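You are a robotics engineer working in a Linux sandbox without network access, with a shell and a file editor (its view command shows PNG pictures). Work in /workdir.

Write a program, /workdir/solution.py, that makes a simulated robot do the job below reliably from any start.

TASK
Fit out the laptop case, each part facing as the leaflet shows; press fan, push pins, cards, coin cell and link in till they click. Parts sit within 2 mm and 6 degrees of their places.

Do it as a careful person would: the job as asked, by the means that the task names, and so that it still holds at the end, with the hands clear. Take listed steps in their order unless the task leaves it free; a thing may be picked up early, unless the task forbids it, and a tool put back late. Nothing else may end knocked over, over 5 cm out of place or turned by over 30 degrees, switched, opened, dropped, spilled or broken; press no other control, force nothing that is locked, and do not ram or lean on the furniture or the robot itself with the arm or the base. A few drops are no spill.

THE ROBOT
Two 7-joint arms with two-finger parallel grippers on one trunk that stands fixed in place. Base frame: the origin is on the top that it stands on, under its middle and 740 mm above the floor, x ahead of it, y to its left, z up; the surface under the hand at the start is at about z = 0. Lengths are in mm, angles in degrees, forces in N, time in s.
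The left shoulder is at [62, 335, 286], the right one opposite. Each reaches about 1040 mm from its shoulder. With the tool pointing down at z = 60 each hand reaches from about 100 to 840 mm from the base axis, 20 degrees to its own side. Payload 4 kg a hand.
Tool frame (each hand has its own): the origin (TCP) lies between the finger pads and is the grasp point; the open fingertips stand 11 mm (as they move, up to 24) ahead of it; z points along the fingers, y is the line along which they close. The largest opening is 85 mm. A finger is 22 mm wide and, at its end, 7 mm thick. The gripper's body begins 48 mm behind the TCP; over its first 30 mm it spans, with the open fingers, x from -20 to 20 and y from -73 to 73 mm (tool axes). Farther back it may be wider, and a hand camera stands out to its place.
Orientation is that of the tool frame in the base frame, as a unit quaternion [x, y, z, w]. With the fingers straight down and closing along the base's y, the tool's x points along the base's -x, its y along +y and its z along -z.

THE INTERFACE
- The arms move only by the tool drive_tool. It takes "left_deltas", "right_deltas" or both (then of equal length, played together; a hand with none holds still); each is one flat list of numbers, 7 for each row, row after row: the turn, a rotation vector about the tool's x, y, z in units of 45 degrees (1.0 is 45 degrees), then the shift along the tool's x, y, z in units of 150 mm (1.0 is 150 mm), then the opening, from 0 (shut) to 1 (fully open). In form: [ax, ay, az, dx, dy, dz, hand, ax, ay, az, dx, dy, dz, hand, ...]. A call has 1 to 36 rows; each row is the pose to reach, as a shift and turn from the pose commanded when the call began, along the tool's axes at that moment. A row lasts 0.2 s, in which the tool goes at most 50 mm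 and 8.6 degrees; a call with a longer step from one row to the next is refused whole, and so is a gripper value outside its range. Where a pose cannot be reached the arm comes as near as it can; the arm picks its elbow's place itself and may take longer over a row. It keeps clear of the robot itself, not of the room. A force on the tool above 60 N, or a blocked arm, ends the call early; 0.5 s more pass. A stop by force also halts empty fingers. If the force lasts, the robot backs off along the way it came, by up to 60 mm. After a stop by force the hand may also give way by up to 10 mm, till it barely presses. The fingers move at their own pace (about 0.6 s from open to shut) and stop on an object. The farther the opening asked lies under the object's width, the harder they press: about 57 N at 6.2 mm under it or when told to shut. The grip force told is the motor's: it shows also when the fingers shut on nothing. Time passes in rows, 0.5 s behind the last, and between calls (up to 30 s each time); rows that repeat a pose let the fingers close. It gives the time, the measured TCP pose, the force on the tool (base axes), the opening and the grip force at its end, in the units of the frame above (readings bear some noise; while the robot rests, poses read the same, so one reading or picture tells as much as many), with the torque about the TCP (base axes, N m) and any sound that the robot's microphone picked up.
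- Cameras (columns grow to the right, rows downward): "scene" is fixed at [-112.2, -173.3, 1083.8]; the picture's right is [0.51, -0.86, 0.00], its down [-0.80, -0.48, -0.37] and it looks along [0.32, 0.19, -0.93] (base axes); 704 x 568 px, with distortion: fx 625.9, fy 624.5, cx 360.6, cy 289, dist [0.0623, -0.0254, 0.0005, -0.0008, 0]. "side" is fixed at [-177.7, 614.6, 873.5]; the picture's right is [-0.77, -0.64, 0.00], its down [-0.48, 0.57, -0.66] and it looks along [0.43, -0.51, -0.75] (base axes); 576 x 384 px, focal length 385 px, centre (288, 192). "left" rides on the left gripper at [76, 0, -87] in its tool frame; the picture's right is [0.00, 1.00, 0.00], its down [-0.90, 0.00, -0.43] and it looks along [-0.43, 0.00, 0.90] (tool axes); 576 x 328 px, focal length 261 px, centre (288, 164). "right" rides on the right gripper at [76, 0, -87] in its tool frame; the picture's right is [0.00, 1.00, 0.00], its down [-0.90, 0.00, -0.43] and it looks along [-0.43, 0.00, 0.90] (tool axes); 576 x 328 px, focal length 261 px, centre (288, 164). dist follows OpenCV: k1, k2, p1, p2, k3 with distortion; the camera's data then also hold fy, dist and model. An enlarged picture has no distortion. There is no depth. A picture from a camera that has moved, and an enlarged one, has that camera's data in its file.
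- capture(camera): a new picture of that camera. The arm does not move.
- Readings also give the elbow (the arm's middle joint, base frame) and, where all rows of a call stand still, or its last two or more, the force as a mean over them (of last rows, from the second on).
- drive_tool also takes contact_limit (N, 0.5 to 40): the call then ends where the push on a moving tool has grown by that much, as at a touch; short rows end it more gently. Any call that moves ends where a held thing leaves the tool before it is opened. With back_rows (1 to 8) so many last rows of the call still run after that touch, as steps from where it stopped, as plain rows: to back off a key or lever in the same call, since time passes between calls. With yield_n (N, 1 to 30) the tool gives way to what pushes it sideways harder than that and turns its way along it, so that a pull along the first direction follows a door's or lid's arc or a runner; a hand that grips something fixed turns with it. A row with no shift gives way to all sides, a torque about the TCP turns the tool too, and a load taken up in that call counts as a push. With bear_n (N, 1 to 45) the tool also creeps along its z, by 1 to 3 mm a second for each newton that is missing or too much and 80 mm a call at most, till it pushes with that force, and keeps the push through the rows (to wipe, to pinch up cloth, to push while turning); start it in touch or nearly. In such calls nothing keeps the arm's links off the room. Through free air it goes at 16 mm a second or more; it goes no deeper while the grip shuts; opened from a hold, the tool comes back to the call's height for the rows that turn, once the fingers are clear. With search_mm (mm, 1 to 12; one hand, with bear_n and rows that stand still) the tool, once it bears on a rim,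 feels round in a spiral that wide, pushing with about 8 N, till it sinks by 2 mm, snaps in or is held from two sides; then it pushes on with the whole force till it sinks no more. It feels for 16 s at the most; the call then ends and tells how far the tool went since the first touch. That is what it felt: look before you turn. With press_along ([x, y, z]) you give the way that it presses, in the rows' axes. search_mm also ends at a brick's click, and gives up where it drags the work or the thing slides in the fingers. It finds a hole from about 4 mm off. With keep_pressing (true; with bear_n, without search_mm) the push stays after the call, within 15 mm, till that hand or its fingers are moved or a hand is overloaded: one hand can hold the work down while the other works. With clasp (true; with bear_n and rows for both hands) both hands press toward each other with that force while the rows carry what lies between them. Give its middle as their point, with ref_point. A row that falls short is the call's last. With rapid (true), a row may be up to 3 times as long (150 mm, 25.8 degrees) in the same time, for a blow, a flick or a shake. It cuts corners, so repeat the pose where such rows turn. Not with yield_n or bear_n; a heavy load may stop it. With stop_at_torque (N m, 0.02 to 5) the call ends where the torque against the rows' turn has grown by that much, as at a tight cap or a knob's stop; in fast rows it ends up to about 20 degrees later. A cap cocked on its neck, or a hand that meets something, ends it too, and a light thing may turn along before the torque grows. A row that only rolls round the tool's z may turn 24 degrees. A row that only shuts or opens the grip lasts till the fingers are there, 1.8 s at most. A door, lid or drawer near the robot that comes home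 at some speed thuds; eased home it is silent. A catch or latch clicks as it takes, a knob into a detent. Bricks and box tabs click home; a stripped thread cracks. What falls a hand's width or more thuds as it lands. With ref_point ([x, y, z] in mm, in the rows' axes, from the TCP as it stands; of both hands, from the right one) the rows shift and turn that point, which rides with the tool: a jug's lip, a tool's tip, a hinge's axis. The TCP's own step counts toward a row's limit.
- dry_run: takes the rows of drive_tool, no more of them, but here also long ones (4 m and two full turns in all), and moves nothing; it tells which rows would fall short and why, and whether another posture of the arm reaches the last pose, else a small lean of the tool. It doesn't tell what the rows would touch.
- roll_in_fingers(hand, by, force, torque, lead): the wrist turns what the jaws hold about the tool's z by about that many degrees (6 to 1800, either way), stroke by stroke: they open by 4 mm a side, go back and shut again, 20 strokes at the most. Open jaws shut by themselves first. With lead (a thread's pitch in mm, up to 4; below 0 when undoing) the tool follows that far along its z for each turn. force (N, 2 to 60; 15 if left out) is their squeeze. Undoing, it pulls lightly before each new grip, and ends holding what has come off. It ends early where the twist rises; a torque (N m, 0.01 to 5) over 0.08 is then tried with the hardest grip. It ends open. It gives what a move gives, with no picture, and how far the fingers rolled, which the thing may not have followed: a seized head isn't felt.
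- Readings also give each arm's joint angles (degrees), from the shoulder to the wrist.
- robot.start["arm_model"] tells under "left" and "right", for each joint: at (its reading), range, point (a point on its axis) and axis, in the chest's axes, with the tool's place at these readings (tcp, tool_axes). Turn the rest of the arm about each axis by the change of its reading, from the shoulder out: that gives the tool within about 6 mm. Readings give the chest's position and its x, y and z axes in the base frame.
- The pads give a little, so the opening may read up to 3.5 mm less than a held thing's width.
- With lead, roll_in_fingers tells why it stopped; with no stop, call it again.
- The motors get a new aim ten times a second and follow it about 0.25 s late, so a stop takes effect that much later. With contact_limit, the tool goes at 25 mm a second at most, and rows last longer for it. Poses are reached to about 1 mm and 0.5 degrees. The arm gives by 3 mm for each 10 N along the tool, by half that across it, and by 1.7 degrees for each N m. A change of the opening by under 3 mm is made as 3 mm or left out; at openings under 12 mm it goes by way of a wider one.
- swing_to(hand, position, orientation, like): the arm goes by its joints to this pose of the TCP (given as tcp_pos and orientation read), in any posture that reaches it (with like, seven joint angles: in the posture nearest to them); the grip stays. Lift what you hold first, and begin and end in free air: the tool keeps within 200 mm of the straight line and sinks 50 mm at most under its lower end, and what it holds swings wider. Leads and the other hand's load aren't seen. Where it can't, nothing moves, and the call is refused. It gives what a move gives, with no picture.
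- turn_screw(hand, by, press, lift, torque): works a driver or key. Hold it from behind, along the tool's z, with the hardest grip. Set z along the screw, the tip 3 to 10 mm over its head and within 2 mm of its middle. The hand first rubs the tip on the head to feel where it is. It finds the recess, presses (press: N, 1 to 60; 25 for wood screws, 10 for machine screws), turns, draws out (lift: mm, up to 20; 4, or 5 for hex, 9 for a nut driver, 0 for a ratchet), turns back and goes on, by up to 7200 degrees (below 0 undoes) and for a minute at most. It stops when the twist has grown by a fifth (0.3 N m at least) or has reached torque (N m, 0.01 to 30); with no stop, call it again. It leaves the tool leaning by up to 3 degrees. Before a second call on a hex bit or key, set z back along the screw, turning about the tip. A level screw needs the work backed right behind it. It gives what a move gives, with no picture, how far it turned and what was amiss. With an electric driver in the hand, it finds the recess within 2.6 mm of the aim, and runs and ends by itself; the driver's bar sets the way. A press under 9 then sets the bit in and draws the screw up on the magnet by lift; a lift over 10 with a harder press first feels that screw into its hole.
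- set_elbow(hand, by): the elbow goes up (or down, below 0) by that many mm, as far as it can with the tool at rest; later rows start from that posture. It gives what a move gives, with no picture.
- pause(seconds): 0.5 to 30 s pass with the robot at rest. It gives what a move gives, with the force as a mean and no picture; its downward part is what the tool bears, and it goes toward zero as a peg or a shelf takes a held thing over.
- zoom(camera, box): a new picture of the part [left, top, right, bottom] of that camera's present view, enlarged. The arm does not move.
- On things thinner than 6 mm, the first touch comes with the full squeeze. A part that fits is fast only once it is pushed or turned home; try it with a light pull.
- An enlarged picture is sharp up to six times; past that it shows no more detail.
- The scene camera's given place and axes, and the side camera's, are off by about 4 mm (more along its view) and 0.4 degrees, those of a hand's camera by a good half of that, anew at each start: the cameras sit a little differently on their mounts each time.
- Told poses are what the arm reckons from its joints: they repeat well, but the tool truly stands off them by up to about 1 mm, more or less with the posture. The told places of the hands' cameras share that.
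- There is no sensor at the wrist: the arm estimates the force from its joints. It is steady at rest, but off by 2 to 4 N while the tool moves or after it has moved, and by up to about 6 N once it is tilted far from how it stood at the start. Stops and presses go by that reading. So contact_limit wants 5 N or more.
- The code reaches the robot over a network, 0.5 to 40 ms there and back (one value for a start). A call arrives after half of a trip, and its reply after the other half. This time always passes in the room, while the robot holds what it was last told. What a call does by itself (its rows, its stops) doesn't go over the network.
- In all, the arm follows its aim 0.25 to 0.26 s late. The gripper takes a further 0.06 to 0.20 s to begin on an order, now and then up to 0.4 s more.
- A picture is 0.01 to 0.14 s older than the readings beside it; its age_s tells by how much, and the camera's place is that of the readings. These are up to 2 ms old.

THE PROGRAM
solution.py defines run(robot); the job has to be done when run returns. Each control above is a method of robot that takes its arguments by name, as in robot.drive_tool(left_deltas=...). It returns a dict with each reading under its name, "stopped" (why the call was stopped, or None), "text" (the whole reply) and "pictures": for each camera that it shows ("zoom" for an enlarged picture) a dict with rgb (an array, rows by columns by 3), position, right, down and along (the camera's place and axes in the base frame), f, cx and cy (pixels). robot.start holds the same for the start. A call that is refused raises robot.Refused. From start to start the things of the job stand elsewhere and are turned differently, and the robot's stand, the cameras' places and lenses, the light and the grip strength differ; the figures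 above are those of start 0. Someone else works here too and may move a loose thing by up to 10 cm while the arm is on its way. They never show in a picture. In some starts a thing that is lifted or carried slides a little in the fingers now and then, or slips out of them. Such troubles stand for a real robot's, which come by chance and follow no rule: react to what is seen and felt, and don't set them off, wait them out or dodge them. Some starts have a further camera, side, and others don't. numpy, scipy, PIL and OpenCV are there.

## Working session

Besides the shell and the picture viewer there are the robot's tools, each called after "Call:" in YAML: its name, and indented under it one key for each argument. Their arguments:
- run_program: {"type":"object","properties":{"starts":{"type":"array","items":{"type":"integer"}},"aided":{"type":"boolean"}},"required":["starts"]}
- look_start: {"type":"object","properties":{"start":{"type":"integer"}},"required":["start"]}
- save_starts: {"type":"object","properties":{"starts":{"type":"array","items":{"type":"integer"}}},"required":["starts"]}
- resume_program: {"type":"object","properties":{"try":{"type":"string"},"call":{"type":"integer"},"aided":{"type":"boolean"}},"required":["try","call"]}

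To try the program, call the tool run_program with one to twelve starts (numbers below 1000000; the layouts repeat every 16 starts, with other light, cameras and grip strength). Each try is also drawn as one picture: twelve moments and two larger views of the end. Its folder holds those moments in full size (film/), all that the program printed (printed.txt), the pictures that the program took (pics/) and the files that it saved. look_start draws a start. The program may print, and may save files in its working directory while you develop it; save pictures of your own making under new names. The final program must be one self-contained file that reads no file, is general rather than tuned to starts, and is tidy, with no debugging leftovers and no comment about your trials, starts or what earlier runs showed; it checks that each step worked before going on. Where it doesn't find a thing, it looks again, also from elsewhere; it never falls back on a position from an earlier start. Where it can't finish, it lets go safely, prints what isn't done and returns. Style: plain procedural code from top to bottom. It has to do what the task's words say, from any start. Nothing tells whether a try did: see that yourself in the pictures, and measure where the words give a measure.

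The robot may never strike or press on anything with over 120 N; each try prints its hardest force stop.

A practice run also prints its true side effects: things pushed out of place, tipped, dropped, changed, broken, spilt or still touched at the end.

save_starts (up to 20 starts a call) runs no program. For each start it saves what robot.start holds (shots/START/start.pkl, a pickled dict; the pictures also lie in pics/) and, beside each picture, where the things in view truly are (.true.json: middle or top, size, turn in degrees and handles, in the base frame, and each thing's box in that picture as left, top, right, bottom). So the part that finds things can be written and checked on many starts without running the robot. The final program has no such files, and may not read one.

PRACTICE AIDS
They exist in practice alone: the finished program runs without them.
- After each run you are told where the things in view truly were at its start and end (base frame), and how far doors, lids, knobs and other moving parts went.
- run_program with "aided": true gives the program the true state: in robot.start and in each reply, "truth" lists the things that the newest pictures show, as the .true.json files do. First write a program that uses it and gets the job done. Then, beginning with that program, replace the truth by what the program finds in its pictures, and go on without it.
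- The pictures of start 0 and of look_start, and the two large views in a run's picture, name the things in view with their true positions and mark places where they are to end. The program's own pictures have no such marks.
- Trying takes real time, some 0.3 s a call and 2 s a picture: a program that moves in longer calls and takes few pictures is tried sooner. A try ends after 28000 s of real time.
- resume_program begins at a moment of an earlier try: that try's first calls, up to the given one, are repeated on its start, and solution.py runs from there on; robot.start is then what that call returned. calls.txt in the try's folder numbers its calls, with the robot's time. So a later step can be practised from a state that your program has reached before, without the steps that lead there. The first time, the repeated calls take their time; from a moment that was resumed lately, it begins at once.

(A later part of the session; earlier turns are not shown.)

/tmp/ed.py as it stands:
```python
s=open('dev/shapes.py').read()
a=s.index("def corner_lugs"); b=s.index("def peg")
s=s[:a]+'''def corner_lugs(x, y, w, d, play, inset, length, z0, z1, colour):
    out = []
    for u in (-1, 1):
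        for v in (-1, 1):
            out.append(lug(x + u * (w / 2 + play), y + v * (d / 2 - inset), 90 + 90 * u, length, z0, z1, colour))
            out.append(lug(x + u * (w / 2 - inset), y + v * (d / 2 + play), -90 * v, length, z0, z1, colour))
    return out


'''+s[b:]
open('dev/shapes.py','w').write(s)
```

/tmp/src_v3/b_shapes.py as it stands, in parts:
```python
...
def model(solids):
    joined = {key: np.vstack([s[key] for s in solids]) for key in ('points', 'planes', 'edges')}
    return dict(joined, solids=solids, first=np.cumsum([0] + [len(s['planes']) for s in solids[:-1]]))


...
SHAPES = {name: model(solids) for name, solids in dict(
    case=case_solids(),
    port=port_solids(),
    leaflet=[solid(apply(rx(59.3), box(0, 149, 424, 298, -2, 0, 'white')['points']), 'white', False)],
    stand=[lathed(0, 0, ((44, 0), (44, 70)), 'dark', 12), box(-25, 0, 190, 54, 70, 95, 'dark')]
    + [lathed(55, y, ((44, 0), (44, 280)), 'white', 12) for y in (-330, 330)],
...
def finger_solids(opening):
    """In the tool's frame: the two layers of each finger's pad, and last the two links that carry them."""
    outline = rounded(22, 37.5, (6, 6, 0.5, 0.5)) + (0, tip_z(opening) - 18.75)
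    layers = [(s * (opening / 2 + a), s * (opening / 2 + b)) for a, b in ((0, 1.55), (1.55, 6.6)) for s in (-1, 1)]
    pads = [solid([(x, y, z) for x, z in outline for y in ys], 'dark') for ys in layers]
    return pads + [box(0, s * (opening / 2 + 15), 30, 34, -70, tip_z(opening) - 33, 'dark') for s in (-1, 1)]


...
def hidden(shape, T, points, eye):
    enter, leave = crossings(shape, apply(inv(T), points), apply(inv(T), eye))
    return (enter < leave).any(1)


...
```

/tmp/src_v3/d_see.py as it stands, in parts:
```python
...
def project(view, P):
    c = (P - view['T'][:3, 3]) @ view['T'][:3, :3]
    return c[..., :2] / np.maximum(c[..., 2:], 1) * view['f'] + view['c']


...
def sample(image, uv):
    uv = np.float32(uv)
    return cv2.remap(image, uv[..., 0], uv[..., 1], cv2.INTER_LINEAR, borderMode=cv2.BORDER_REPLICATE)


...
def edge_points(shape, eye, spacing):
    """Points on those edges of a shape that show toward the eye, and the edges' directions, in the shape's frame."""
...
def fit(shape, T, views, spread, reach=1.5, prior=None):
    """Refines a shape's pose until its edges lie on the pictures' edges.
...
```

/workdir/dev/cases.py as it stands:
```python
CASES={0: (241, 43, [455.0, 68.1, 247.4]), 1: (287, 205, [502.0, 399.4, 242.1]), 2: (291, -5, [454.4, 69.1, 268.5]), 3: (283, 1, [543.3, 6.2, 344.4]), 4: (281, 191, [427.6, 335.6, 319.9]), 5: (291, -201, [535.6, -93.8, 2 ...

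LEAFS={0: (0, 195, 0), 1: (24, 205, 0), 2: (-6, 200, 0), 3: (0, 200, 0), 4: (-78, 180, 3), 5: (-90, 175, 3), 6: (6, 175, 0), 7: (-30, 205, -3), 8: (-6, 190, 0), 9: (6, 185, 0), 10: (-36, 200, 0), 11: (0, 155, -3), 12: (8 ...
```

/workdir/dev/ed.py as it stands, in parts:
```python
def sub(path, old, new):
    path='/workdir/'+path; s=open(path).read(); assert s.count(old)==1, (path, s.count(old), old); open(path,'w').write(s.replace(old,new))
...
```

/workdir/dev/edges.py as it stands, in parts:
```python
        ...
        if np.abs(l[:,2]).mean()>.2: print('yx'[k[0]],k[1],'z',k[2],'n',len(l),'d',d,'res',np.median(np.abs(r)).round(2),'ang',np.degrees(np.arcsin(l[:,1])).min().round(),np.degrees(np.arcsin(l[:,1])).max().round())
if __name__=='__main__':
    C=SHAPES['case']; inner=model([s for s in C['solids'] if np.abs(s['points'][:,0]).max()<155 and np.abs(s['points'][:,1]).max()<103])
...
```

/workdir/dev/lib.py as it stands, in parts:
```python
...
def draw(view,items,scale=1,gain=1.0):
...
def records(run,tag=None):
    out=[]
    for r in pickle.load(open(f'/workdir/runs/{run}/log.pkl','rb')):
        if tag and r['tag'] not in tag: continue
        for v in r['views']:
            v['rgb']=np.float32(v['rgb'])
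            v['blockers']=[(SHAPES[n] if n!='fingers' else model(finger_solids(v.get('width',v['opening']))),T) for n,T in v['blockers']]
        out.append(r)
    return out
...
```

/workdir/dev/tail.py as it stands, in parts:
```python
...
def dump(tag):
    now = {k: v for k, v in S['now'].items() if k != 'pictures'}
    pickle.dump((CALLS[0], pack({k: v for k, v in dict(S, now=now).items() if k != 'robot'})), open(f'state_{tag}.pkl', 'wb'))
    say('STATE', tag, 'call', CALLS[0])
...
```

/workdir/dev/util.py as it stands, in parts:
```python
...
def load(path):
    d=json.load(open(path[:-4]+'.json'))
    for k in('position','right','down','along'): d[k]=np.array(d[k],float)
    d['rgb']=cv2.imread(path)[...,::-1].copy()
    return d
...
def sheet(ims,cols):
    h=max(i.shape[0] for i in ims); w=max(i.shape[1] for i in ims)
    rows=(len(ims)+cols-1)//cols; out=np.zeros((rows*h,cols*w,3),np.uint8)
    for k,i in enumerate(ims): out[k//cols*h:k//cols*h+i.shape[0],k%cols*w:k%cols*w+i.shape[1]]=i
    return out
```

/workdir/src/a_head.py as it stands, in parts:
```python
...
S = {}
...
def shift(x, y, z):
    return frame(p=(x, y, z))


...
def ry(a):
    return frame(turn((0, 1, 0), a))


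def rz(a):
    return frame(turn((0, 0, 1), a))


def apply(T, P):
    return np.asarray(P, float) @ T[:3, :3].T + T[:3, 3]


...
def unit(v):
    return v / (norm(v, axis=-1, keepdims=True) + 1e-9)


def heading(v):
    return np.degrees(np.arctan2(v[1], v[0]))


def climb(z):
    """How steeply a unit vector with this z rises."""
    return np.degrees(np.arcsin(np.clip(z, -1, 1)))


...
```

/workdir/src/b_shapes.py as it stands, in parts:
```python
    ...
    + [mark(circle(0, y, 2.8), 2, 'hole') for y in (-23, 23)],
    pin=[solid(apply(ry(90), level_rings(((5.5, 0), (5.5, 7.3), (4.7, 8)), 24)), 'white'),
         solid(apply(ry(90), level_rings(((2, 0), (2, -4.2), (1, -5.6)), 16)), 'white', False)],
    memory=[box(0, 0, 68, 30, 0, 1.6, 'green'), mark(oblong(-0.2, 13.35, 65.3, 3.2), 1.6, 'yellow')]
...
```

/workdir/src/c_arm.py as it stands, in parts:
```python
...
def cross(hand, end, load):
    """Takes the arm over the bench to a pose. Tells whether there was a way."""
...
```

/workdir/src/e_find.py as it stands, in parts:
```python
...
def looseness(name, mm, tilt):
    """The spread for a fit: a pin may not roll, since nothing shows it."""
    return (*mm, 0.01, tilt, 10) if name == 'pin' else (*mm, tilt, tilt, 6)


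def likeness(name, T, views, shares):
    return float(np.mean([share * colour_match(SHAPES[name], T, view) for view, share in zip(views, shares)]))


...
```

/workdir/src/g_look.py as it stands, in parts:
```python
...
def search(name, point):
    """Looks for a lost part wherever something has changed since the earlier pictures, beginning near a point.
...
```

View /tmp/a.png

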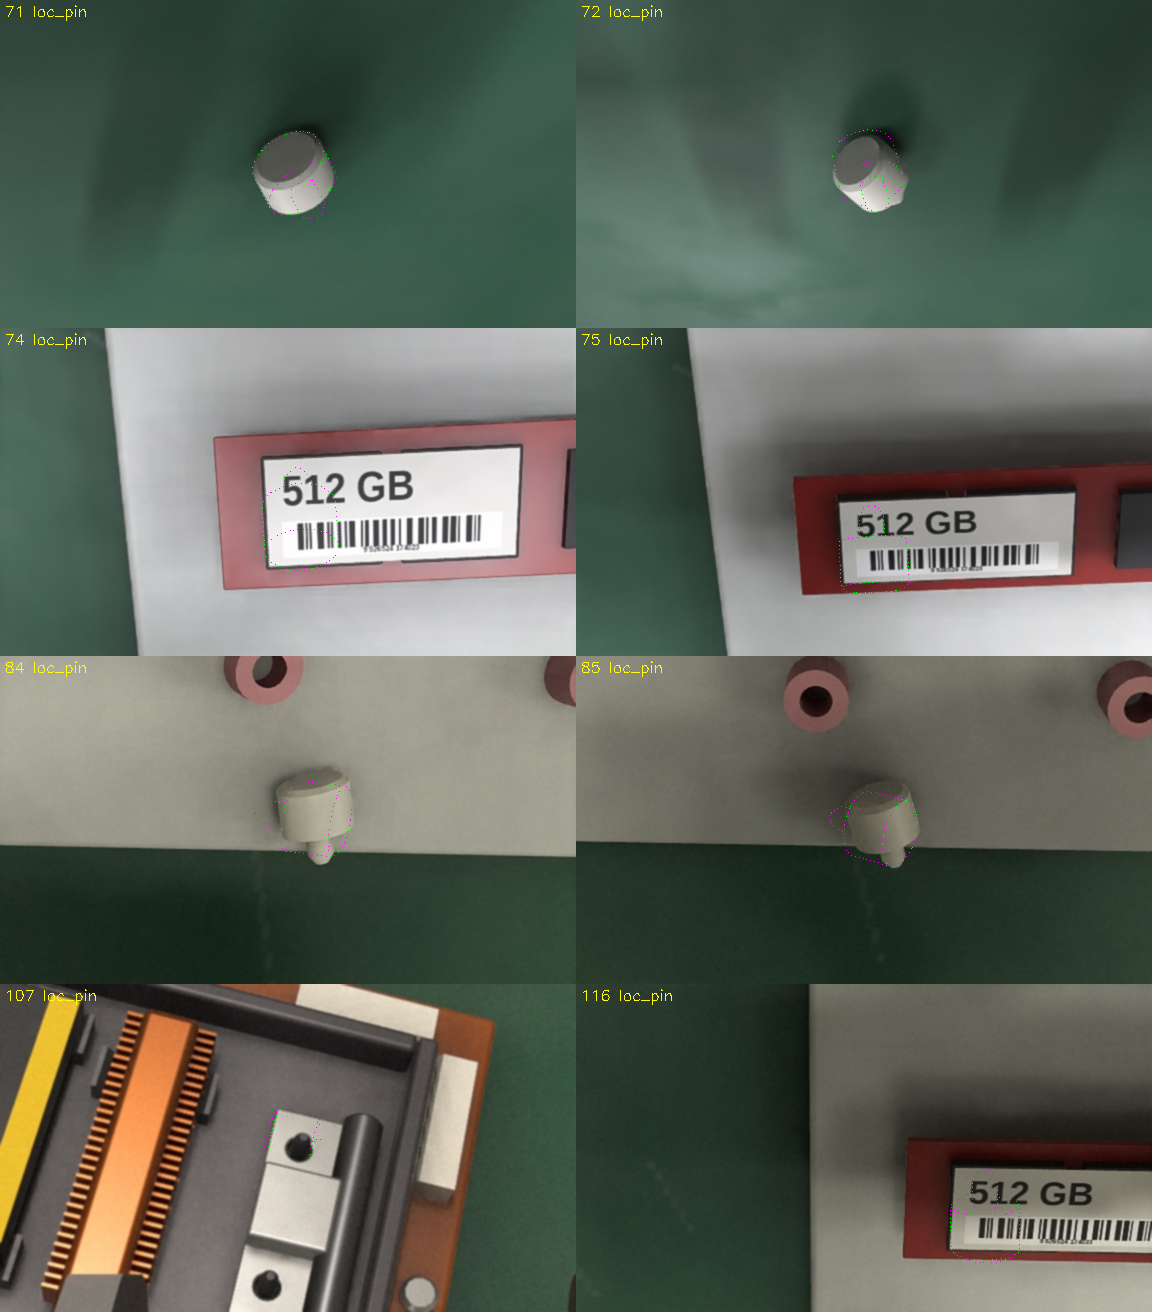

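```bash
cd /workdir; ls runs | tr '\n' ' '; du -sh runs; df -h . | tail -1; cat > dev/p1.py <<'P'
exec(open('/workdir/dev/lib.py').read())
import re
out=[]
for d in sorted(glob.glob('/workdir/runs/0[123]*')):
    run=os.path.basename(d)
    if not os.path.exists(d+'/log.pkl') or not os.path.exists(d+'/log.txt'): continue
    lines={int(m[1]):m[0] for m in re.finditer(r'locate (\d+) pin .*',open(d+'/log.txt').read())}
    if not lines: continue
    try: R=[r for r in pickle.load(open(d+'/log.pkl','rb')) if r['tag']=='locate' and r['name']=='pin']
    except Exception as e: print(run,'bad',e); continue
    for r in R:
        if 'seen' not in r or 'white' not in r: continue
        for v in r['views']: v['rgb']=np.uint8(np.clip(np.float32(v['rgb'])+.5,0,255)) if 0 else v['rgb']; v.pop('changed',None)
        m=re.search(r'TRUE\((-?\d+),(-?\d+),(-?\d+) yaw (-?\d+) tilt (\d+)',lines.get(r['n'],''))
        r['true']=None if not m else np.array([int(x) for x in m.groups()]); r['run']=run
        out.append(r)
print(len(out)); pickle.dump(out,open('/workdir/dev/pins.pkl','wb'))
for i,r in enumerate(out):
    T=r['r'][1]; t=r['true']
    print(i,r['run'],r['n'],round(r['r'][0],2),T[:3,3].round(),round(heading(T[:,0])),round(climb(T[2,0])),t if t is not None and norm(t[:2]-T[:2,3])<25 else '')
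P
python3 dev/p1.py
```

```text
002_start0 003_start0 005_start0 006_start0 006_start1 006_start5 007_start0 008_start0 008_start5 009_start4 009_start5 010_start0 010_start10 010_start2 010_start3 010_start4 010_start5 011_start3 012_start3 013_start13 014_start13 015_start3 016_start3 017_start0 017_start10 018_start10 019_start0 019_start10 019_start4 020_start0 021_start17 021_start18 021_start19 021_start21 021_start22 021_start23 022_start18 023_start18 024_start23 025_start23 026_start18 027_start11 027_start12 027_start14 027_start15 027_start8 027_start9 028_start11 029_start15 030_start28 030_start33 030_start35 030_start38 030_start39 030_start45 18G	runs
/dev/vda        252G   20G   62G  25% /
180
0 019_start0 79 0.91 [393. -94.   6.] -136 0 [391 -96   6  44  90]
1 019_start0 88 0.9 [ 381. -426.    8.] -123 -10 [ 380 -427    6  -65  100]
2 019_start0 90 0.56 [ 387. -430.   10.] 53 -89 [ 387 -429    6  -39   90]
3 019_start0 92 0.91 [ 388. -428.    6.] -129 1 [ 387 -429    6  -39   90]
4 019_start0 94 0.91 [ 389. -428.    7.] -129 1 [ 387 -429    6  -39   90]
5 019_start0 96 0.7 [ 106. -170.    5.] 47 2 [ 107 -168    6  137   90]
6 019_start10 60 0.74 [  46. -149.    7.] 44 -5 [  47 -147    6 -137   90]
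7 019_start10 67 0.94 [ 129. -222.    8.] -147 -88 [ 129 -221    7  133  180]
8 019_start10 69 0.9 [ 129. -222.    8.] -175 -88 [ 129 -221    7  133  180]
9 019_start10 71 0.26 [ 149. -208.    9.] 78 -49 
10 019_start10 75 0.97 [  40. -226.    9.] -105 -88 [  40 -226    7  154  180]
11 019_start10 77 0.58 [  40. -226.   10.] -106 -85 [  40 -226    7  154  180]
12 019_start10 79 0.66 [ 112. -142.    7.] 180 3 [ 111 -141    6  -90   90]
13 019_start10 81 0.42 [129. -19.   7.] 0 2 [131 -19   6  90  90]
14 019_start10 90 0.73 [265. 285.  19.] -76 2 [ 266  284   19 -166   90]
15 019_start10 92 0.18 [230. 299.  16.] 85 26 
16 019_start10 95 0.37 [205. 250.  18.] -177 22 
17 019_start10 104 0.66 [397.  52.   6.] 179 0 [396  53   5  89  90]
18 019_start4 82 0.74 [ 157. -255.   13.] -125 1 [ 156 -256   12  144   90]
19 019_start4 84 0.6 [ 157. -254.   14.] -126 -1 [ 156 -256   12  144   90]
20 019_start4 86 0.92 [280. -18.   5.] -135 1 [278 -20   5 135  90]
21 019_start4 101 0.77 [ 321. -194.   14.] -63 0 [ 321 -194   12 -153   90]
22 019_start4 103 0.76 [ 320. -193.   13.] -63 -1 [ 321 -194   12 -153   90]
23 019_start4 109 0.73 [104. 202.   6.] -45 2 [ 105  201    6 -135   90]
24 021_start18 69 0.91 [ 551. -469.    6.] -101 1 [ 553 -472    6   79   90]
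25 021_start18 85 0.8 [106.  67.   6.] 45 0 [109  68   6 -45  90]
26 021_start18 101 0.73 [105.  68.   6.] 46 0 [107  69   6 -45  90]
27 021_start18 117 0.64 [107.  68.   6.] 46 -1 [109  69   6 -43  90]
28 021_start18 133 0.74 [106.  68.   6.] 45 0 [109  69   6 -45  90]
29 021_start18 149 0.75 [105.  68.   6.] 46 0 [108  69   5 -45  90]
30 021_start18 165 0.76 [106.  68.   6.] 45 0 [108  69   5 -45  90]
31 021_start18 181 0.74 [106.  68.   6.] 45 0 [108  70   5 -45  90]
32 021_start18 197 0.75 [105.  68.   6.] 45 0 [107  70   6 -45  90]
33 021_start18 213 0.78 [106.  67.   6.] 45 0 [108  69   6 -45  90]
34 021_start18 229 0.73 [105.  68.   6.] 45 0 [108  69   6 -45  90]
35 021_start18 245 0.75 [106.  68.   7.] 45 0 [108  69   6 -45  90]
36 021_start18 261 0.76 [106.  67.   6.] 45 0 [109  68   6 -45  90]
37 021_start18 277 0.75 [106.  67.   6.] 45 0 [108  68   5 -45  90]
38 021_start18 293 0.78 [106.  68.   6.] 45 0 [108  69   5 -45  90]
39 021_start18 309 0.76 [105.  68.   6.] 45 0 [108  69   5 -45  90]
40 021_start18 325 0.8 [105.  67.   6.] 46 0 [108  69   5 -44  90]
41 021_start18 341 0.74 [106.  68.   6.] 44 1 [108  69   5 -45  90]
42 021_start18 357 0.73 [106.  68.   6.] 45 0 [108  69   5 -45  90]
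43 021_start18 373 0.77 [106.  68.   6.] 45 0 [108  69   5 -45  90]
44 021_start21 68 0.76 [ 488. -384.    6.] -69 -6 [ 490 -386    6  110   90]
45 021_start21 77 0.73 [ 530. -432.    7.] -72 -5 [ 532 -433    6  109   90]
46 021_start22 68 0.91 [ 463. -417.    5.] 69 0 [ 464 -415    6 -111   90]
47 021_start22 75 0.78 [ 230. -287.   13.] 16 1 [ 230 -287   12  105   90]
48 021_start22 77 0.74 [ 229. -287.   13.] 15 0 [ 230 -287   12  105   90]
49 021_start22 93 0.89 [107.  50.   6.] 45 0 [109  51   5 135  90]
50 021_start22 109 0.86 [106. 123.   6.] 0 0 [109 123   5  90  90]
51 021_start22 125 0.85 [107. 123.   6.] 1 0 [110 123   5  90  90]
52 021_start22 141 0.86 [108. 123.   6.] 0 0 [110 123   5  90  90]
53 021_start22 157 0.87 [107. 123.   6.] 0 0 [109 123   5  90  90]
54 021_start22 177 0.88 [107. 122.   6.] 0 0 [110 122   6  90  90]
55 021_start22 193 0.81 [107. 123.   6.] 0 0 [110 123   5  90  90]
56 021_start22 209 0.85 [107. 123.   7.] 0 0 [109 123   6  90  90]
57 021_start22 225 0.85 [107. 123.   6.] 0 0 [109 123   6  90  90]
58 021_start22 299 0.58 [321. 160.  11.] -169 74 
59 021_start22 304 0.54 [318. 158.  12.] 65 59 
60 021_start22 306 0.87 [107. 122.   6.] 0 0 [109 122   5  90  90]
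61 021_start22 322 0.88 [107. 123.   6.] 0 0 [109 123   5  90  90]
62 021_start22 338 0.9 [107. 124.   6.] -1 0 [110 124   6  90  90]
63 021_start22 358 0.83 [107. 123.   6.] 0 0 [109 123   6  90  90]
64 021_start22 376 0.85 [107. 122.   6.] 0 0 [109 122   5  90  90]
65 021_start23 301 0.72 [ 121. -161.    8.] 150 -5 [ 119 -160    6  -30   90]
66 021_start23 308 0.86 [ 328. -416.    5.] 38 0 [ 329 -414    6 -141   90]
67 021_start23 324 0.88 [109. 121.   6.] 1 0 [111 122   6 -89  90]
68 021_start23 340 0.86 [109. 119.   5.] 1 0 [111 120   6 -88  90]
69 023_start18 2 0.91 [ 552. -469.    6.] -102 1 [ 553 -472    6   79   90]
70 026_start18 2 0.94 [ 552. -469.    6.] -101 1 [ 553 -472    6   79   90]
71 026_start18 9 0.98 [  38. -162.    7.] 47 0 [  39 -162    6 -133   90]
72 026_start18 11 0.83 [  37. -162.    6.] 47 1 [  39 -162    6 -133   90]
73 027_start11 63 0.47 [ 297. -303.   10.] -176 2 [ 296 -303   12  -84   90]
74 027_start11 65 0.78 [ 297. -303.   13.] -174 0 [ 296 -303   12  -84   90]
75 027_start11 75 0.68 [  44. -213.    6.] 123 -7 [  43 -212    6  -59   90]
76 027_start12 85 0.81 [442. -15.   6.] 148 0 [439 -13   6 -32  90]
77 027_start12 107 0.78 [449. 123.   6.] 180 0 [445 124   6  90  90]
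78 027_start12 123 0.79 [449. 122.   6.] 180 0 [445 123   5  90  90]
79 027_start12 134 0.8 [140. -32.   6.] 171 2 [139 -32   6  -9  90]
80 027_start12 136 0.0 [161. -36.  23.] -172 5 
81 027_start12 139 0.84 [149.  41.   5.] 172 0 [148  40   6 -98  90]
82 027_start12 141 0.76 [133. -92.   6.] 0 0 [134 -93   6  90  90]
83 027_start14 64 0.71 [127. -36.   7.] -160 -1 [125 -37   6  20  90]
84 027_start14 66 0.64 [110. 131.   8.] 0 1 [110 130   6  90  90]
85 027_start14 73 0.95 [ 210. -194.   13.] 63 1 [ 209 -193   12  153   90]
86 027_start14 75 0.91 [ 209. -193.   13.] 62 0 [ 209 -193   12  153   90]
87 027_start15 62 0.96 [ 521. -555.    7.] -77 1 [ 520 -555    6  103   90]
88 027_start15 69 0.94 [ 340. -404.    7.] -98 1 [ 340 -404    6   81   90]
89 027_start15 78 0.95 [ 322. -138.   25.] 90 0 [ 322 -136   25  179   90]
90 027_start15 80 0.79 [ 322. -138.   25.] 90 0 [ 322 -136   25  179   90]
91 027_start8 60 0.82 [ 576. -640.    7.] 57 0 [ 576 -640    6 -122   90]
92 027_start8 67 0.16 [205. 123.  29.] 166 -33 
93 027_start8 69 0.6 [ 174. -646.    8.] -81 8 [ 173 -648   12 -171   90]
94 027_start8 71 0.34 [371. 282.  13.] 83 -1 
95 027_start8 73 0.26 [355. 187.  18.] 81 -1 
96 027_start8 75 0.72 [ 373. -307.   11.] 88 -74 
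97 027_start8 77 0.57 [ 373. -336.   10.] 89 10 
98 027_start8 79 0.37 [ 252. -651.   18.] 80 -71 
99 027_start8 81 0.87 [ 173. -646.   10.] -81 -3 [ 173 -648   12 -171   90]
100 027_start8 83 0.88 [ 173. -646.   13.] -81 0 [ 173 -648   12 -171   90]
101 027_start9 66 0.96 [ 496. -265.    7.] -160 0 [ 494 -264    6   19   90]
102 027_start9 70 0.73 [110. 174.   7.] -46 0 [110 173   5  45  90]
103 027_start9 77 0.66 [ 206. -346.    7.] 34 0 [ 207 -344    6 -146   90]
104 027_start9 79 0.8 [108.  77.   7.] 45 0 [109  78   6 -45  90]
105 030_start33 66 0.78 [ 495. -295.    6.] 154 -5 [ 494 -294    6  -26   90]
106 030_start33 73 0.77 [ 437. -258.    7.] -139 -4 [ 437 -259    6   41   90]
107 030_start33 76 0.91 [437. 133.   6.] -40 0 [ 438  132    6 -130   90]
108 030_start33 78 0.98 [451. 199.   6.] -180 0 [449 199   6  90  90]
109 030_start35 65 0.93 [ 437. -186.    5.] -72 1 [ 438 -189    6  107   90]
110 030_start35 72 0.37 [ 271. -528.   10.] -154 -76 [ 271 -531    6  -57   90]
111 030_start35 75 0.58 [ 289. -274.   18.] -176 36 
112 030_start35 77 0.62 [ 291. -286.   11.] -176 28 
113 030_start35 79 0.58 [ 289. -279.   15.] -176 19 
114 030_start35 81 0.6 [ 291. -274.   15.] -176 -30 
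115 030_start35 83 0.61 [ 289. -274.   15.] -175 18 
116 030_start35 85 0.59 [ 290. -275.   14.] -179 36 
117 030_start35 159 0.54 [322.  59.  11.] -143 70 
118 030_start35 161 0.35 [ 276. -296.   10.] 1 -4 
119 030_start35 166 0.0 [ -43. -252.    6.] -144 -2 
120 030_start35 169 0.0 [  31. -151.   21.] -50 -5 
121 030_start35 171 0.15 [  96. -327.    4.] 3 -46 
122 030_start35 173 0.0 [ 152. -305.    5.] -44 4 
123 030_start35 175 0.0 [  77. -143.   25.] 116 1 
124 030_start35 177 0.38 [372. 133.  19.] -92 -55 
125 030_start35 179 0.37 [ 237. -101.   16.] -88 -37 
126 030_start35 181 0.71 [374. 111.  11.] 131 -71 
127 030_start35 184 0.58 [ 373. -107.   11.] -91 10 
128 030_start35 188 0.67 [373. 124.  16.] 0 -11 
129 030_start35 190 0.56 [374. 137.  12.] -90 -1 
130 030_start35 193 0.77 [271.  -6.  17.] -90 -2 
131 030_start35 195 0.7 [271.  -6.  21.] -88 -1 
132 030_start35 197 0.66 [271.  -5.  19.] -75 -29 
133 030_start35 199 0.64 [273.   8.  19.] -5 20 
134 030_start35 201 0.77 [270.  -5.  17.] -91 0 
135 030_start35 203 0.69 [279.   7.   9.] 2 0 
136 030_start35 213 0.0 [ 56. 145.  10.] 24 0 
137 030_start35 215 0.29 [289. 327.  32.] 90 1 
138 030_start35 217 0.31 [ 348. -320.    9.] -87 0 
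139 030_start35 219 0.2 [ 414. -319.   18.] -88 -16 
140 030_start35 221 0.0 [ 80. 151.   5.] -152 -1 
141 030_start38 74 0.91 [ 464. -417.    7.] 69 0 [ 464 -415    6 -111   90]
142 030_start38 76 0.82 [ 464. -418.    6.] 69 0 [ 464 -415    6 -111   90]
143 030_start38 85 0.37 [ 231. -286.   12.] -89 32 [ 231 -289   12  -75   90]
144 030_start38 89 0.0 [ 166. -380.    4.] 30 6 
145 030_start38 91 0.0 [ 117. -439.   20.] -16 -6 
146 030_start38 93 0.0 [ 130. -457.   13.] -30 -1 
147 030_start38 95 0.2 [ 426. -333.   13.] -1 -29 
148 030_start38 97 0.14 [ 464. -304.   11.] -92 -14 
149 030_start38 99 0.35 [ 450. -350.   12.] 87 7 
150 030_start38 101 0.69 [373. -11.  13.] -114 -72 
151 030_start38 104 0.63 [375. -38.   9.] 180 -1 
152 030_start38 108 0.6 [376. 234.  14.] 179 -5 
153 030_start38 110 0.53 [367. 219.  16.] 0 -6 
154 030_start38 112 0.58 [374. 206.   9.] 90 7 
155 030_start38 114 0.19 [330. 202.  10.] 1 -4 
156 030_start38 116 0.59 [ 296. -160.   17.] -178 13 
157 030_start38 118 0.61 [ 300. -159.   14.] -178 -22 
158 030_start38 120 0.59 [ 298. -160.   17.] -180 -31 
159 030_start38 122 0.59 [ 300. -160.   14.] -178 -30 
160 030_start38 124 0.54 [ 302. -159.   14.] -174 18 
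161 030_start38 126 0.6 [ 298. -160.   18.] 179 28 
162 030_start38 128 0.65 [ 298. -160.   17.] -179 -9 
163 030_start38 130 0.6 [ 297. -160.   22.] 179 -7 
164 030_start38 190 0.52 [316. 167.  19.] -1 1 
165 030_start38 192 0.39 [317. 169.  24.] -1 0 
166 030_start38 194 0.32 [ 293. -154.   14.] 88 2 
167 030_start38 198 0.15 [183. 389.  11.] -88 -71 
168 030_start38 200 0.32 [ 354. -209.    9.] -91 1 
169 030_start38 202 0.33 [ 297. -147.   11.] -92 1 
170 030_start38 204 0.14 [239. 386.  15.] -54 -70 
171 030_start38 206 0.68 [371. -35.  11.] -178 -44 
172 030_start39 79 0.83 [ 327. -415.    6.] 39 0 [ 329 -414    6 -141   90]
173 030_start39 82 0.91 [ 120. -160.    6.] 150 1 [ 119 -160    6  -30   90]
174 030_start39 89 0.9 [ 340. -303.   15.] -41 -81 [ 341 -304   13   81  180]
175 030_start39 92 0.85 [ 158. -126.    7.] 28 0 [ 160 -125    6  -62   90]
176 030_start39 94 0.84 [108. -92.   6.] -45 0 [ 110  -93    5 -135   90]
177 030_start45 62 0.93 [ 122. -582.    7.] 94 0 [ 121 -580    6  -86   90]
178 030_start45 64 0.93 [ 132. -632.    7.] -90 1 [ 131 -633    6  180   90]
179 030_start45 71 0.79 [ 440. -713.    7.] 174 0 [ 439 -713    6   -7   90]
```

```bash
cd /workdir; cat > dev/p2.py <<'P'
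exec(open('/workdir/dev/lib.py').read())
D=pickle.load(open('/workdir/dev/pins.pkl','rb'))
def prep(r):
    S['white']=r['white']; vs=[]
    for v in r['views']:
        v=dict(v,rgb=np.float32(v['rgb']),blockers=[(SHAPES[n] if n!='fingers' else model(finger_solids(v['opening'])),T) for n,T in v['blockers']]); vs.append(v)
    return vs
def edge_field(image, grain):
    gx, gy = (cv2.Sobel(image, cv2.CV_32F, *axis) / 8 for axis in ((1, 0), (0, 1)))
    field = np.stack([(gx * gx - gy * gy).mean(2), (2 * gx * gy).mean(2)], -1)
    return field / (norm(field, axis=2, keepdims=True) + grain ** 2)
def pin_guesses(T, views):
    places = np.mgrid[-16:16.1:1, -16:16.1:1, 3:30:1.0].reshape(3, -1).T + T[:3, 3] * (1, 1, 0)
    turns = [rz(yaw) @ ry(slant) for slant in (0, -30, 30) for yaw in range(0, 360, 20)] + [ry(90), ry(-90)]
    scores = np.zeros((len(turns), len(places)))
    for view in views:
        eye = view['T'][:3, 3]
        pitch = 0.5 * view['f'] / norm(T[:3, 3] - eye)
        small = cv2.resize(cv2.GaussianBlur(view['rgb'], (0, 0), 0.3 * pitch), None, fx=1 / pitch, fy=1 / pitch)
        field = cv2.GaussianBlur(np.float32(edge_field(small, view['grain'] + 1.5)), (0, 0), 0.8)
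        field = cv2.copyMakeBorder(field, 24, 24, 24, 24, cv2.BORDER_CONSTANT)
        uv = (project(view, places) + 0.5) / pitch - 0.5
        for score, R in zip(scores, turns):
            U = shift(*T[:3, 3]) @ R
            points, along = edge_points(SHAPES['pin'], apply(inv(U), eye), 0.4)
            shown = ~hidden(SHAPES['pin'], U, apply(U, points), eye)
            at, on = (project(view, apply(U, P[shown])) for P in (points, points + 0.1 * along))
            cell, angle = np.round((at - project(view, T[:3, 3])) / pitch).astype(int).clip(-24, 24) + 24, 2 * np.arctan2(*(on - at).T[::-1])
            pattern = np.zeros((49, 49, 2), np.float32)
            np.add.at(pattern, (cell[:, 1], cell[:, 0]), -np.c_[np.cos(angle), np.sin(angle)] / len(cell))
            score += sample(cv2.matchTemplate(field, pattern, cv2.TM_CCORR), uv[None])[0]
    return [shift(*places[scores[k].argmax()]) @ turns[k] for k in np.argsort(-scores.max(1))[:10]]
def texture(T, view):
    P = apply(T, np.mgrid[2:6.1:1, -3:3.1:0.5, -3:3.1:0.5].reshape(3, -1).T)
    scale = view['f'] / norm(T[:3, 3] - view['T'][:3, 3])
    grey = np.log(view['rgb'].mean(2) + 8)
    fine = np.abs(cv2.GaussianBlur(grey, (0, 0), 0.2 * scale) - cv2.GaussianBlur(grey, (0, 0), 0.5 * scale))
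    return sample(fine, project(view, P)[None])[0]
if __name__=='__main__':
  ids=[int(x) for x in sys.argv[1].split(',')] if len(sys.argv)>1 else range(len(D))
  for i in ids:
    r=D[i]; vs=prep(r); t=r['true']; T0=r['r'][1]
    real=t is not None and norm(t[:2]-T0[:2,3])<25
    t0=time.time()
    fits=[fit(SHAPES['pin'],U,vs,looseness('pin',(4,4,4),6),1.2) for U in pin_guesses(r['T'],vs)]
    sc,T=max(((likeness('pin',U,vs,s),U) for U,s in fits),key=lambda x:x[0])
    tx=np.concatenate([texture(T,v) for v in vs])
    print(i,'REAL' if real else 'fake','%.2f -> %.2f'%(r['r'][0],sc),T[:3,3].round(),round(heading(T[:,0])),round(climb(T[2,0])),'d%.1f a%.0f'%(norm((T-T0)[:3,3]),np.degrees(np.arccos(np.clip(T[:3,0]@T0[:3,0],-1,1)))),'tex',(np.percentile(tx,[50,70,85])*1000).round(),'%.1fs'%(time.time()-t0),flush=True)
P
python3 dev/p2.py 2,9,11,13,19,73,93,110,143,111,126,128,130,134,150,162,80
```

```text
2 REAL 0.56 -> 0.93 [ 389. -429.    7.] -128 0 d3.4 a91 tex [ 6. 15. 33.] 0.8s
9 fake 0.26 -> 0.22 [ 143. -239.    2.] 171 -1 d32.4 a91 tex [1. 2. 3.] 0.8s
11 REAL 0.58 -> 0.59 [  40. -226.    9.] -105 -89 d0.3 a4 tex [ 23.  58. 105.] 0.8s
13 REAL 0.42 -> 0.45 [129. -19.   7.] 0 0 d0.4 a1 tex [17. 36. 58.] 0.8s
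19 REAL 0.60 -> 0.05 [ 163. -248.   11.] 23 4 d9.3 a148 tex [ 69. 111. 177.] 0.7s
73 REAL 0.47 -> 0.51 [ 296. -301.   13.] -178 -2 d4.3 a5 tex [ 4.  7. 11.] 0.7s
93 REAL 0.60 -> 0.68 [ 173. -645.   10.] -80 -2 d2.0 a10 tex [ 3.  7. 27.] 0.8s
110 REAL 0.37 -> 0.45 [ 272. -532.    5.] 114 34 d6.2 a123 tex [ 8. 21. 40.] 0.7s
143 REAL 0.37 -> 0.82 [ 229. -290.   12.] 15 0 d4.7 a102 tex [ 6. 15. 28.] 0.8s
111 fake 0.58 -> 0.57 [ 285. -277.   15.] 86 -6 d6.0 a100 tex [ 23.  86. 150.] 0.8s
126 fake 0.71 -> 0.55 [372. 108.  10.] 4 37 d3.5 a137 tex [ 69. 127. 181.] 0.7s
128 fake 0.67 -> 0.40 [374. 135.  14.] -120 -82 d11.1 a83 tex [ 74. 125. 185.] 0.7s
130 fake 0.77 -> 0.75 [271.  -5.  18.] -91 -3 d1.0 a1 tex [ 1.  4. 20.] 0.7s
134 fake 0.77 -> 0.66 [270.  17.  21.] 89 3 d23.1 a177 tex [14. 52. 89.] 0.8s
150 fake 0.69 -> 0.41 [378.  -8.   7.] -172 32 d8.4 a112 tex [ 21.  79. 156.] 0.6s
162 fake 0.65 -> 0.54 [ 298. -165.   18.] -180 -3 d4.8 a7 tex [102. 159. 229.] 0.8s
80 fake 0.00 -> 0.01 [156. -15.   2.] 7 -22 d30.8 a163 tex [2. 3. 4.] 0.8s
```

```bash
cd /workdir; cat > dev/p3.py <<'P'
import sys; A=sys.argv[1]; sys.argv=sys.argv[:1]; __name__='x'
exec(open('/workdir/dev/p2.py').read())
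ims=[]
for i in [int(x) for x in A.split(',')]:
    r=D[i]; vs=prep(r)
    fits=[fit(SHAPES['pin'],U,vs,looseness('pin',(4,4,4),6),1.2) for U in pin_guesses(r['T'],vs)]
    sc,T=max(((likeness('pin',U,vs,s),U) for U,s in fits),key=lambda x:x[0])
    for v in vs:
        im=draw(v,[(SHAPES['pin'],T)],2); c=(project(v,T[:3,3])*2).astype(int).clip((144,144),(1008,512))
        im=im[c[1]-144:c[1]+144,c[0]-144:c[0]+144].copy(); cv2.putText(im,f'{i} {sc:.2f}',(4,16),0,.5,(255,255,0),1); ims.append(im[...,::-1])
cv2.imwrite('/tmp/a.png',sheet(ims,4))
P
python3 dev/p3.py 11,13,19,73,110,130,93,84
```

```text
(no output)
```

View /tmp/a.png

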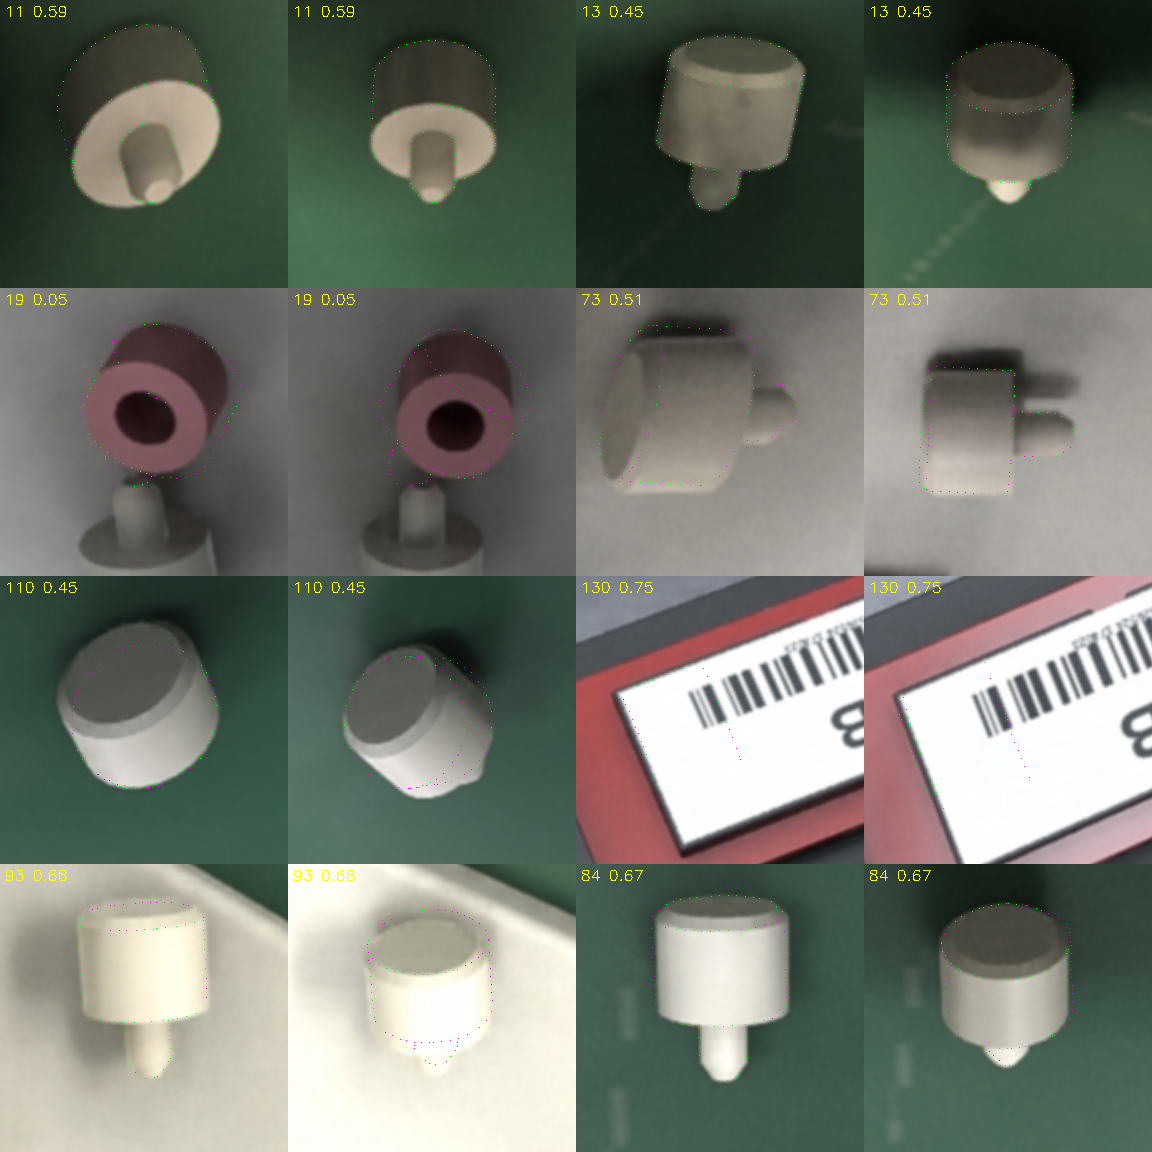

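```bash
cd /workdir; cat > /tmp/t.py <<'P'
import sys; __name__='x'
exec(open('/workdir/dev/p2.py').read())
r=D[110]; vs=prep(r); ims=[]
for v in vs: print(v['T'][:3,3],v['f'],v['grain'])
res=[]
for dx,dy,z,yaw in product((-2,0,2),(-2,0,2),(4,6,8),(110,123,135)):
    U,s=fit(SHAPES['pin'],shift(270+dx,-530+dy,z)@rz(yaw),vs,looseness('pin',(4,4,4),6),1.2); res.append((likeness('pin',U,vs,s),U,s))
res.sort(key=lambda x:-x[0])
for sc,U,s in res[:40:4]: print(round(sc,2),s,U[:3,3],heading(U[:,0]),climb(U[2,0]))
T=res[0][1]
for v in vs:
    im=draw(v,[(SHAPES['pin'],T)],4); c=(project(v,T[:3,3])*4).astype(int)
    im=im[c[1]-250:c[1]+250,c[0]-250:c[0]+250].copy(); ims.append(im[...,::-1])
cv2.imwrite('/tmp/a.png',sheet(ims,2))
for U in pin_guesses(r['T'],vs): print(U[:3,3],round(heading(U[:,0])),round(climb(U[2,0])))
P
python3 /tmp/t.py
```

```text
[ 215.85 -404.75  110.82] 934.6 0.3
[ 270.85 -404.45   95.72] 852.1 0.3116398
0.5 [0.98 0.6 ] [ 271.58 -530.79    7.31] 121.71649917311244 -1.8937102585312373
0.48 [0.97 0.52] [ 272.39 -532.19    6.24] 123.27782663708442 -3.1718709703979435
0.45 [0.9  0.52] [ 272.45 -532.34    5.98] 123.56914233329171 -3.3749992249485037
0.43 [0.71 0.63] [ 271.84 -531.03    7.01] 125.58244649633959 -1.166996635641739
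0.42 [0.83 0.48] [ 271.65 -530.43    7.59] 124.52182970380939 -4.072345036037904
0.39 [0.77 0.48] [ 273.08 -533.45    4.83] 130.1379705071472 -2.4598128224335483
0.38 [0.8  0.45] [ 272.89 -533.86    4.96] 117.05634348333761 -8.620617815198349
0.36 [0.44 0.66] [ 272.06 -531.74    6.7 ] 120.67205193142401 4.425061898514743
0.29 [0.36 0.57] [ 271.91 -532.48    6.32] 112.99999418862713 1.1154104825987115
0.24 [0.56 0.4 ] [ 272.75 -529.56    6.39] 131.34184764266666 -3.869214923117287
[ 271.35 -530.28    8.  ] 120 0
[ 271.35 -535.28    4.  ] 100 30
[ 272.35 -532.28    5.  ] 120 30
[ 270.35 -529.28    3.  ] 0 90
[ 271.35 -532.28    7.  ] 0 -90
[ 269.35 -535.28    4.  ] 80 30
[ 274.35 -534.28    4.  ] 140 0
[ 267.35 -524.28    8.  ] -60 0
[ 271.35 -534.28    5.  ] 100 0
[ 269.35 -526.28    9.  ] -60 -30
```

View /tmp/a.png

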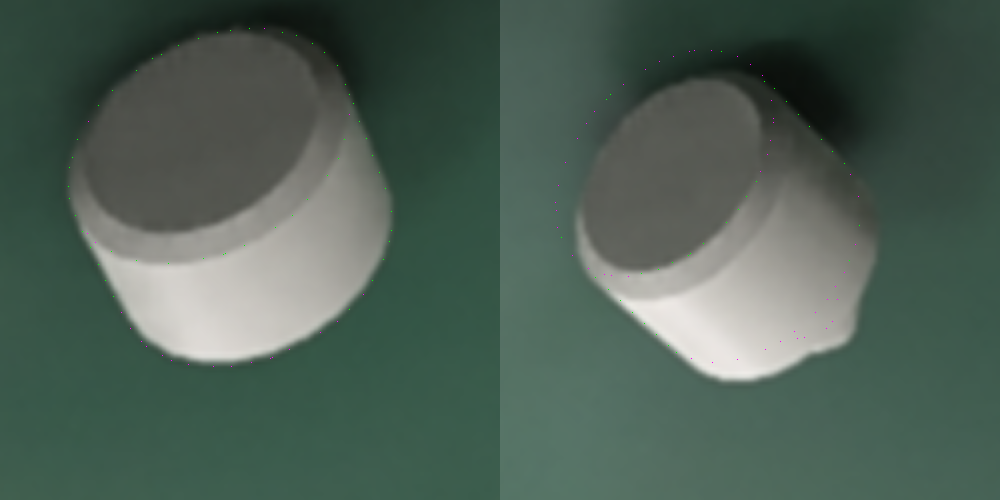

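```bash
cd /workdir; grep -h "fix " runs/030*/log.txt | cut -c1-100; cat > /tmp/t.py <<'P'
exec(open('/workdir/dev/lib.py').read())
for d in sorted(glob.glob('/workdir/runs/030*'))[1:]+sorted(glob.glob('/workdir/runs/027*'))[:3]:
    run=os.path.basename(d); out=[]
    for r in records(run,('locate',)):
        sc,T=r['r']
        if sc<0.66: continue
        vs=r['views']; shape=SHAPES[r['name']]
        spots=[fit(shape,T,[v],(2,2,2,0.01,0.01,0.01),1.0)[0][:3,3] for v in vs]
        sq=unit(np.cross(*(T[:3,3]-v['T'][:3,3] for v in vs)))
        b=(inv(vs[1]['tool'])@vs[0]['tool'])[:3,3]
        out.append('%s%s:%.1f%s'%(vs[0]['hand'][0].upper(),r['name'][:3],sq@(spots[1]-spots[0]),'' if abs(b[1])<10 else '*'))
    print(run,*out,flush=True)
P
python3 /tmp/t.py
```

```text
[37] fix left [-0.27 -0.9   0.29 -0.02  0.03 -0.03]
[59] fix right [-2.14  1.31 -0.75 -0.    0.07  0.06]
[35] fix left [-0.26  0.32 -2.8  -0.02 -0.01  0.1 ]
[56] fix right [ 1.33  1.2  -3.05 -0.03 -0.06 -0.01]
[37] fix left [-0.05  2.7  -0.86 -0.03  0.03 -0.07]
[58] fix right [-1.14  1.83  0.49 -0.02  0.07 -0.05]
[41] fix left [-0.6  -0.42 -0.02 -0.01 -0.05 -0.05]
[62] fix right [-0.84  0.18 -3.95 -0.03  0.03  0.  ]
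[38] fix left [ 2.96  1.38 -4.2  -0.02  0.08  0.01]
[59] fix right [-0.1   0.52  5.52 -0.01 -0.04  0.12]
[37] fix left [ 0.45 -0.02  0.76 -0.01 -0.02  0.11]
[58] fix right [-2.   -0.99 -4.73 -0.02  0.07  0.01]
030_start33 Lspe:-0.2* Lspe:0.1 Lhin:0.2* Lhin:-0.2* Rpor:-0.1 Rtou:0.0 Lfan:-0.0 Lsin:0.0 Rpin:-0.1 Rpin:-0.0 Rpin:-0.3 Rpin:0.1 Lmem:0.4 Rmem:-0.1 Rmem:-0.0 Rcoi:0.6 Rsto:0.0 Llin:-0.0 Llin:-0.2 Lrad:-0.0 Lbat:-0.1*
030_start35 Lspe:-0.0* Lspe:-0.0* Rhin:0.6* Lhin:-0.0 Rpor:0.0 Rtou:0.3 Lfan:0.5 Rsin:0.2* Rpin:0.3 Rmem:0.3 Lmem:-0.2 Rmem:0.5 Rcoi:0.6 Lsto:-0.3* Rlin:0.2 Rrad:-0.2 Lbat:0.5* Lpin:0.0 Lpin:0.3 Rpin:0.2 Lpin:0.1 Rpin:0.2 Lpin:0.0*
030_start38 Lspe:0.1* Lspe:-0.2 Rhin:0.4 Lhin:-0.1* Rhin:-0.1 Rhin:0.0 Rhin:-0.1* Rhin:0.1* Rpor:0.0 Rtou:0.1 Rtou:-0.3 Lfan:-0.0 Lsin:-0.2 Lsin:-0.2 Rpin:0.1 Rpin:0.2 Rpin:-0.2 Rmem:-0.1 Rmem:-0.0 Rcoi:-0.1 Lsto:0.2 Llin:0.1* Rrad:0.1 Lbat:-0.1 Rpin:0.2
030_start39 Lspe:0.2* Lspe:0.4* Lhin:0.0* Rhin:0.1* Lhin:-0.1* Rhin:-0.4* Rhin:-0.3 Rpor:-0.1 Rtou:-0.5 Rfan:-0.2 Lsin:-0.0 Rpin:0.0 Lpin:-0.1 Lpin:0.0 Lpin:0.2 Lpin:-0.2 Lmem:-0.2 Rmem:-0.4 Lcoi:-0.2 Rcoi:-0.1 Lsto:0.1 Llin:0.1* Rrad:-0.2 Lbat:0.0*
030_start45 Rspe:0.0* Rspe:0.1* Rhin:0.0 Rhin:-0.3 Rpor:-0.1 Rtou:-0.1* Rfan:0.1 Rsin:-0.1 Rpin:0.2* Rpin:-0.2 Rpin:0.2 Rmem:-0.2 Rmem:-0.2 Rcoi:-0.3 Lsto:0.0 Rlin:-0.2 Rrad:-0.4 Lbat:-0.1*
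027_start11 Lspe:0.0* Lspe:-0.1* Rhin:-0.0* Lhin:-0.1* Lhin:-0.1* Lhin:0.1 Lhin:-0.1 Rpor:-0.3 Rtou:-0.2* Lfan:0.2 Lsin:0.3 Lpin:0.3 Lpin:0.2* Lmem:0.4* Lmem:0.1 Lmem:0.2 Lmem:-0.1 Rmem:0.1 Rmem:0.3 Rmem:-0.0 Rcoi:-0.2 Lsto:-0.1 Llin:-0.2 Rrad:-0.2 Lbat:-0.0 Lbat:-0.0* Rhin:-0.1
027_start12 Lspe:-0.1* Lspe:0.2* Lhin:-0.0* Rhin:-0.4* Lhin:-0.3 Lhin:0.1 Rhin:0.9* Rhin:0.2* Rhin:-0.1* Lhin:0.4* Lhin:0.1 Rhin:-0.8* Lhin:0.0 Lhin:-0.3 Rhin:0.4* Rhin:-0.1* Rpor:0.1 Rtou:0.1 Lfan:-0.2 Lsin:-0.0 Rpin:0.0 Rpin:-0.1 Rpin:0.1 Lpin:-0.2* Lpin:-0.1* Lpin:-0.0 Lmem:-0.0 Lmem:0.1 Lcoi:0.2* Lsto:-0.3 Llin:0.3 Lrad:-0.2 Lbat:-0.1*
027_start14 Lspe:-0.1* Lspe:0.2 Lhin:-0.1* Lhin:-0.2* Rpor:0.2 Ltou:-0.0 Rtou:0.3 Lfan:0.2 Lsin:0.1* Rpin:0.5* Lpin:0.2 Rpin:0.1* Lmem:0.1 Rmem:0.3 Rcoi:0.6 Lsto:-0.5 Rsto:0.3 Llin:-0.5 Llin:-0.2 Lrad:0.1 Lbat:0.2*
```

```bash
cd /workdir; cat dev/ed.py; cp -r src /tmp/src_before_031; cat > /tmp/e.py <<'P'
exec(open('/workdir/dev/ed.py').read())
sub('b_shapes',"((5.5, 0), (5.5, 7.3), (4.7, 8)), 24)), 'white'),","((5.5, 0), (5.5, 7.2), (4.7, 8)), 24)), 'metal'),")
sub('b_shapes',"(1, -5.6)), 16)), 'white', False)],","(1, -5.6)), 16)), 'metal', False)],")
P
head -c 600 dev/ed.py
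```

```text
def sub(path, old, new):
    path='/workdir/'+path; s=open(path).read(); assert s.count(old)==1, (path, s.count(old), old); open(path,'w').write(s.replace(old,new))
def between(path, a, b, new):
    path='/workdir/'+path; s=open(path).read(); i=s.index(a); j=s.index(b,i+1) if b else len(s); open(path,'w').write(s[:i]+new+s[j:])
def sub(path, old, new):
    path='/workdir/'+path; s=open(path).read(); assert s.count(old)==1, (path, s.count(old), old); open(path,'w').write(s.replace(old,new))
def between(path, a, b, new):
    path='/workdir/'+path; s=open(path).read(); i=s.index(a); j=s.index(b,i+1) if b else len(s); open(path,'w').write(s[:i]+new+s[j:])
```

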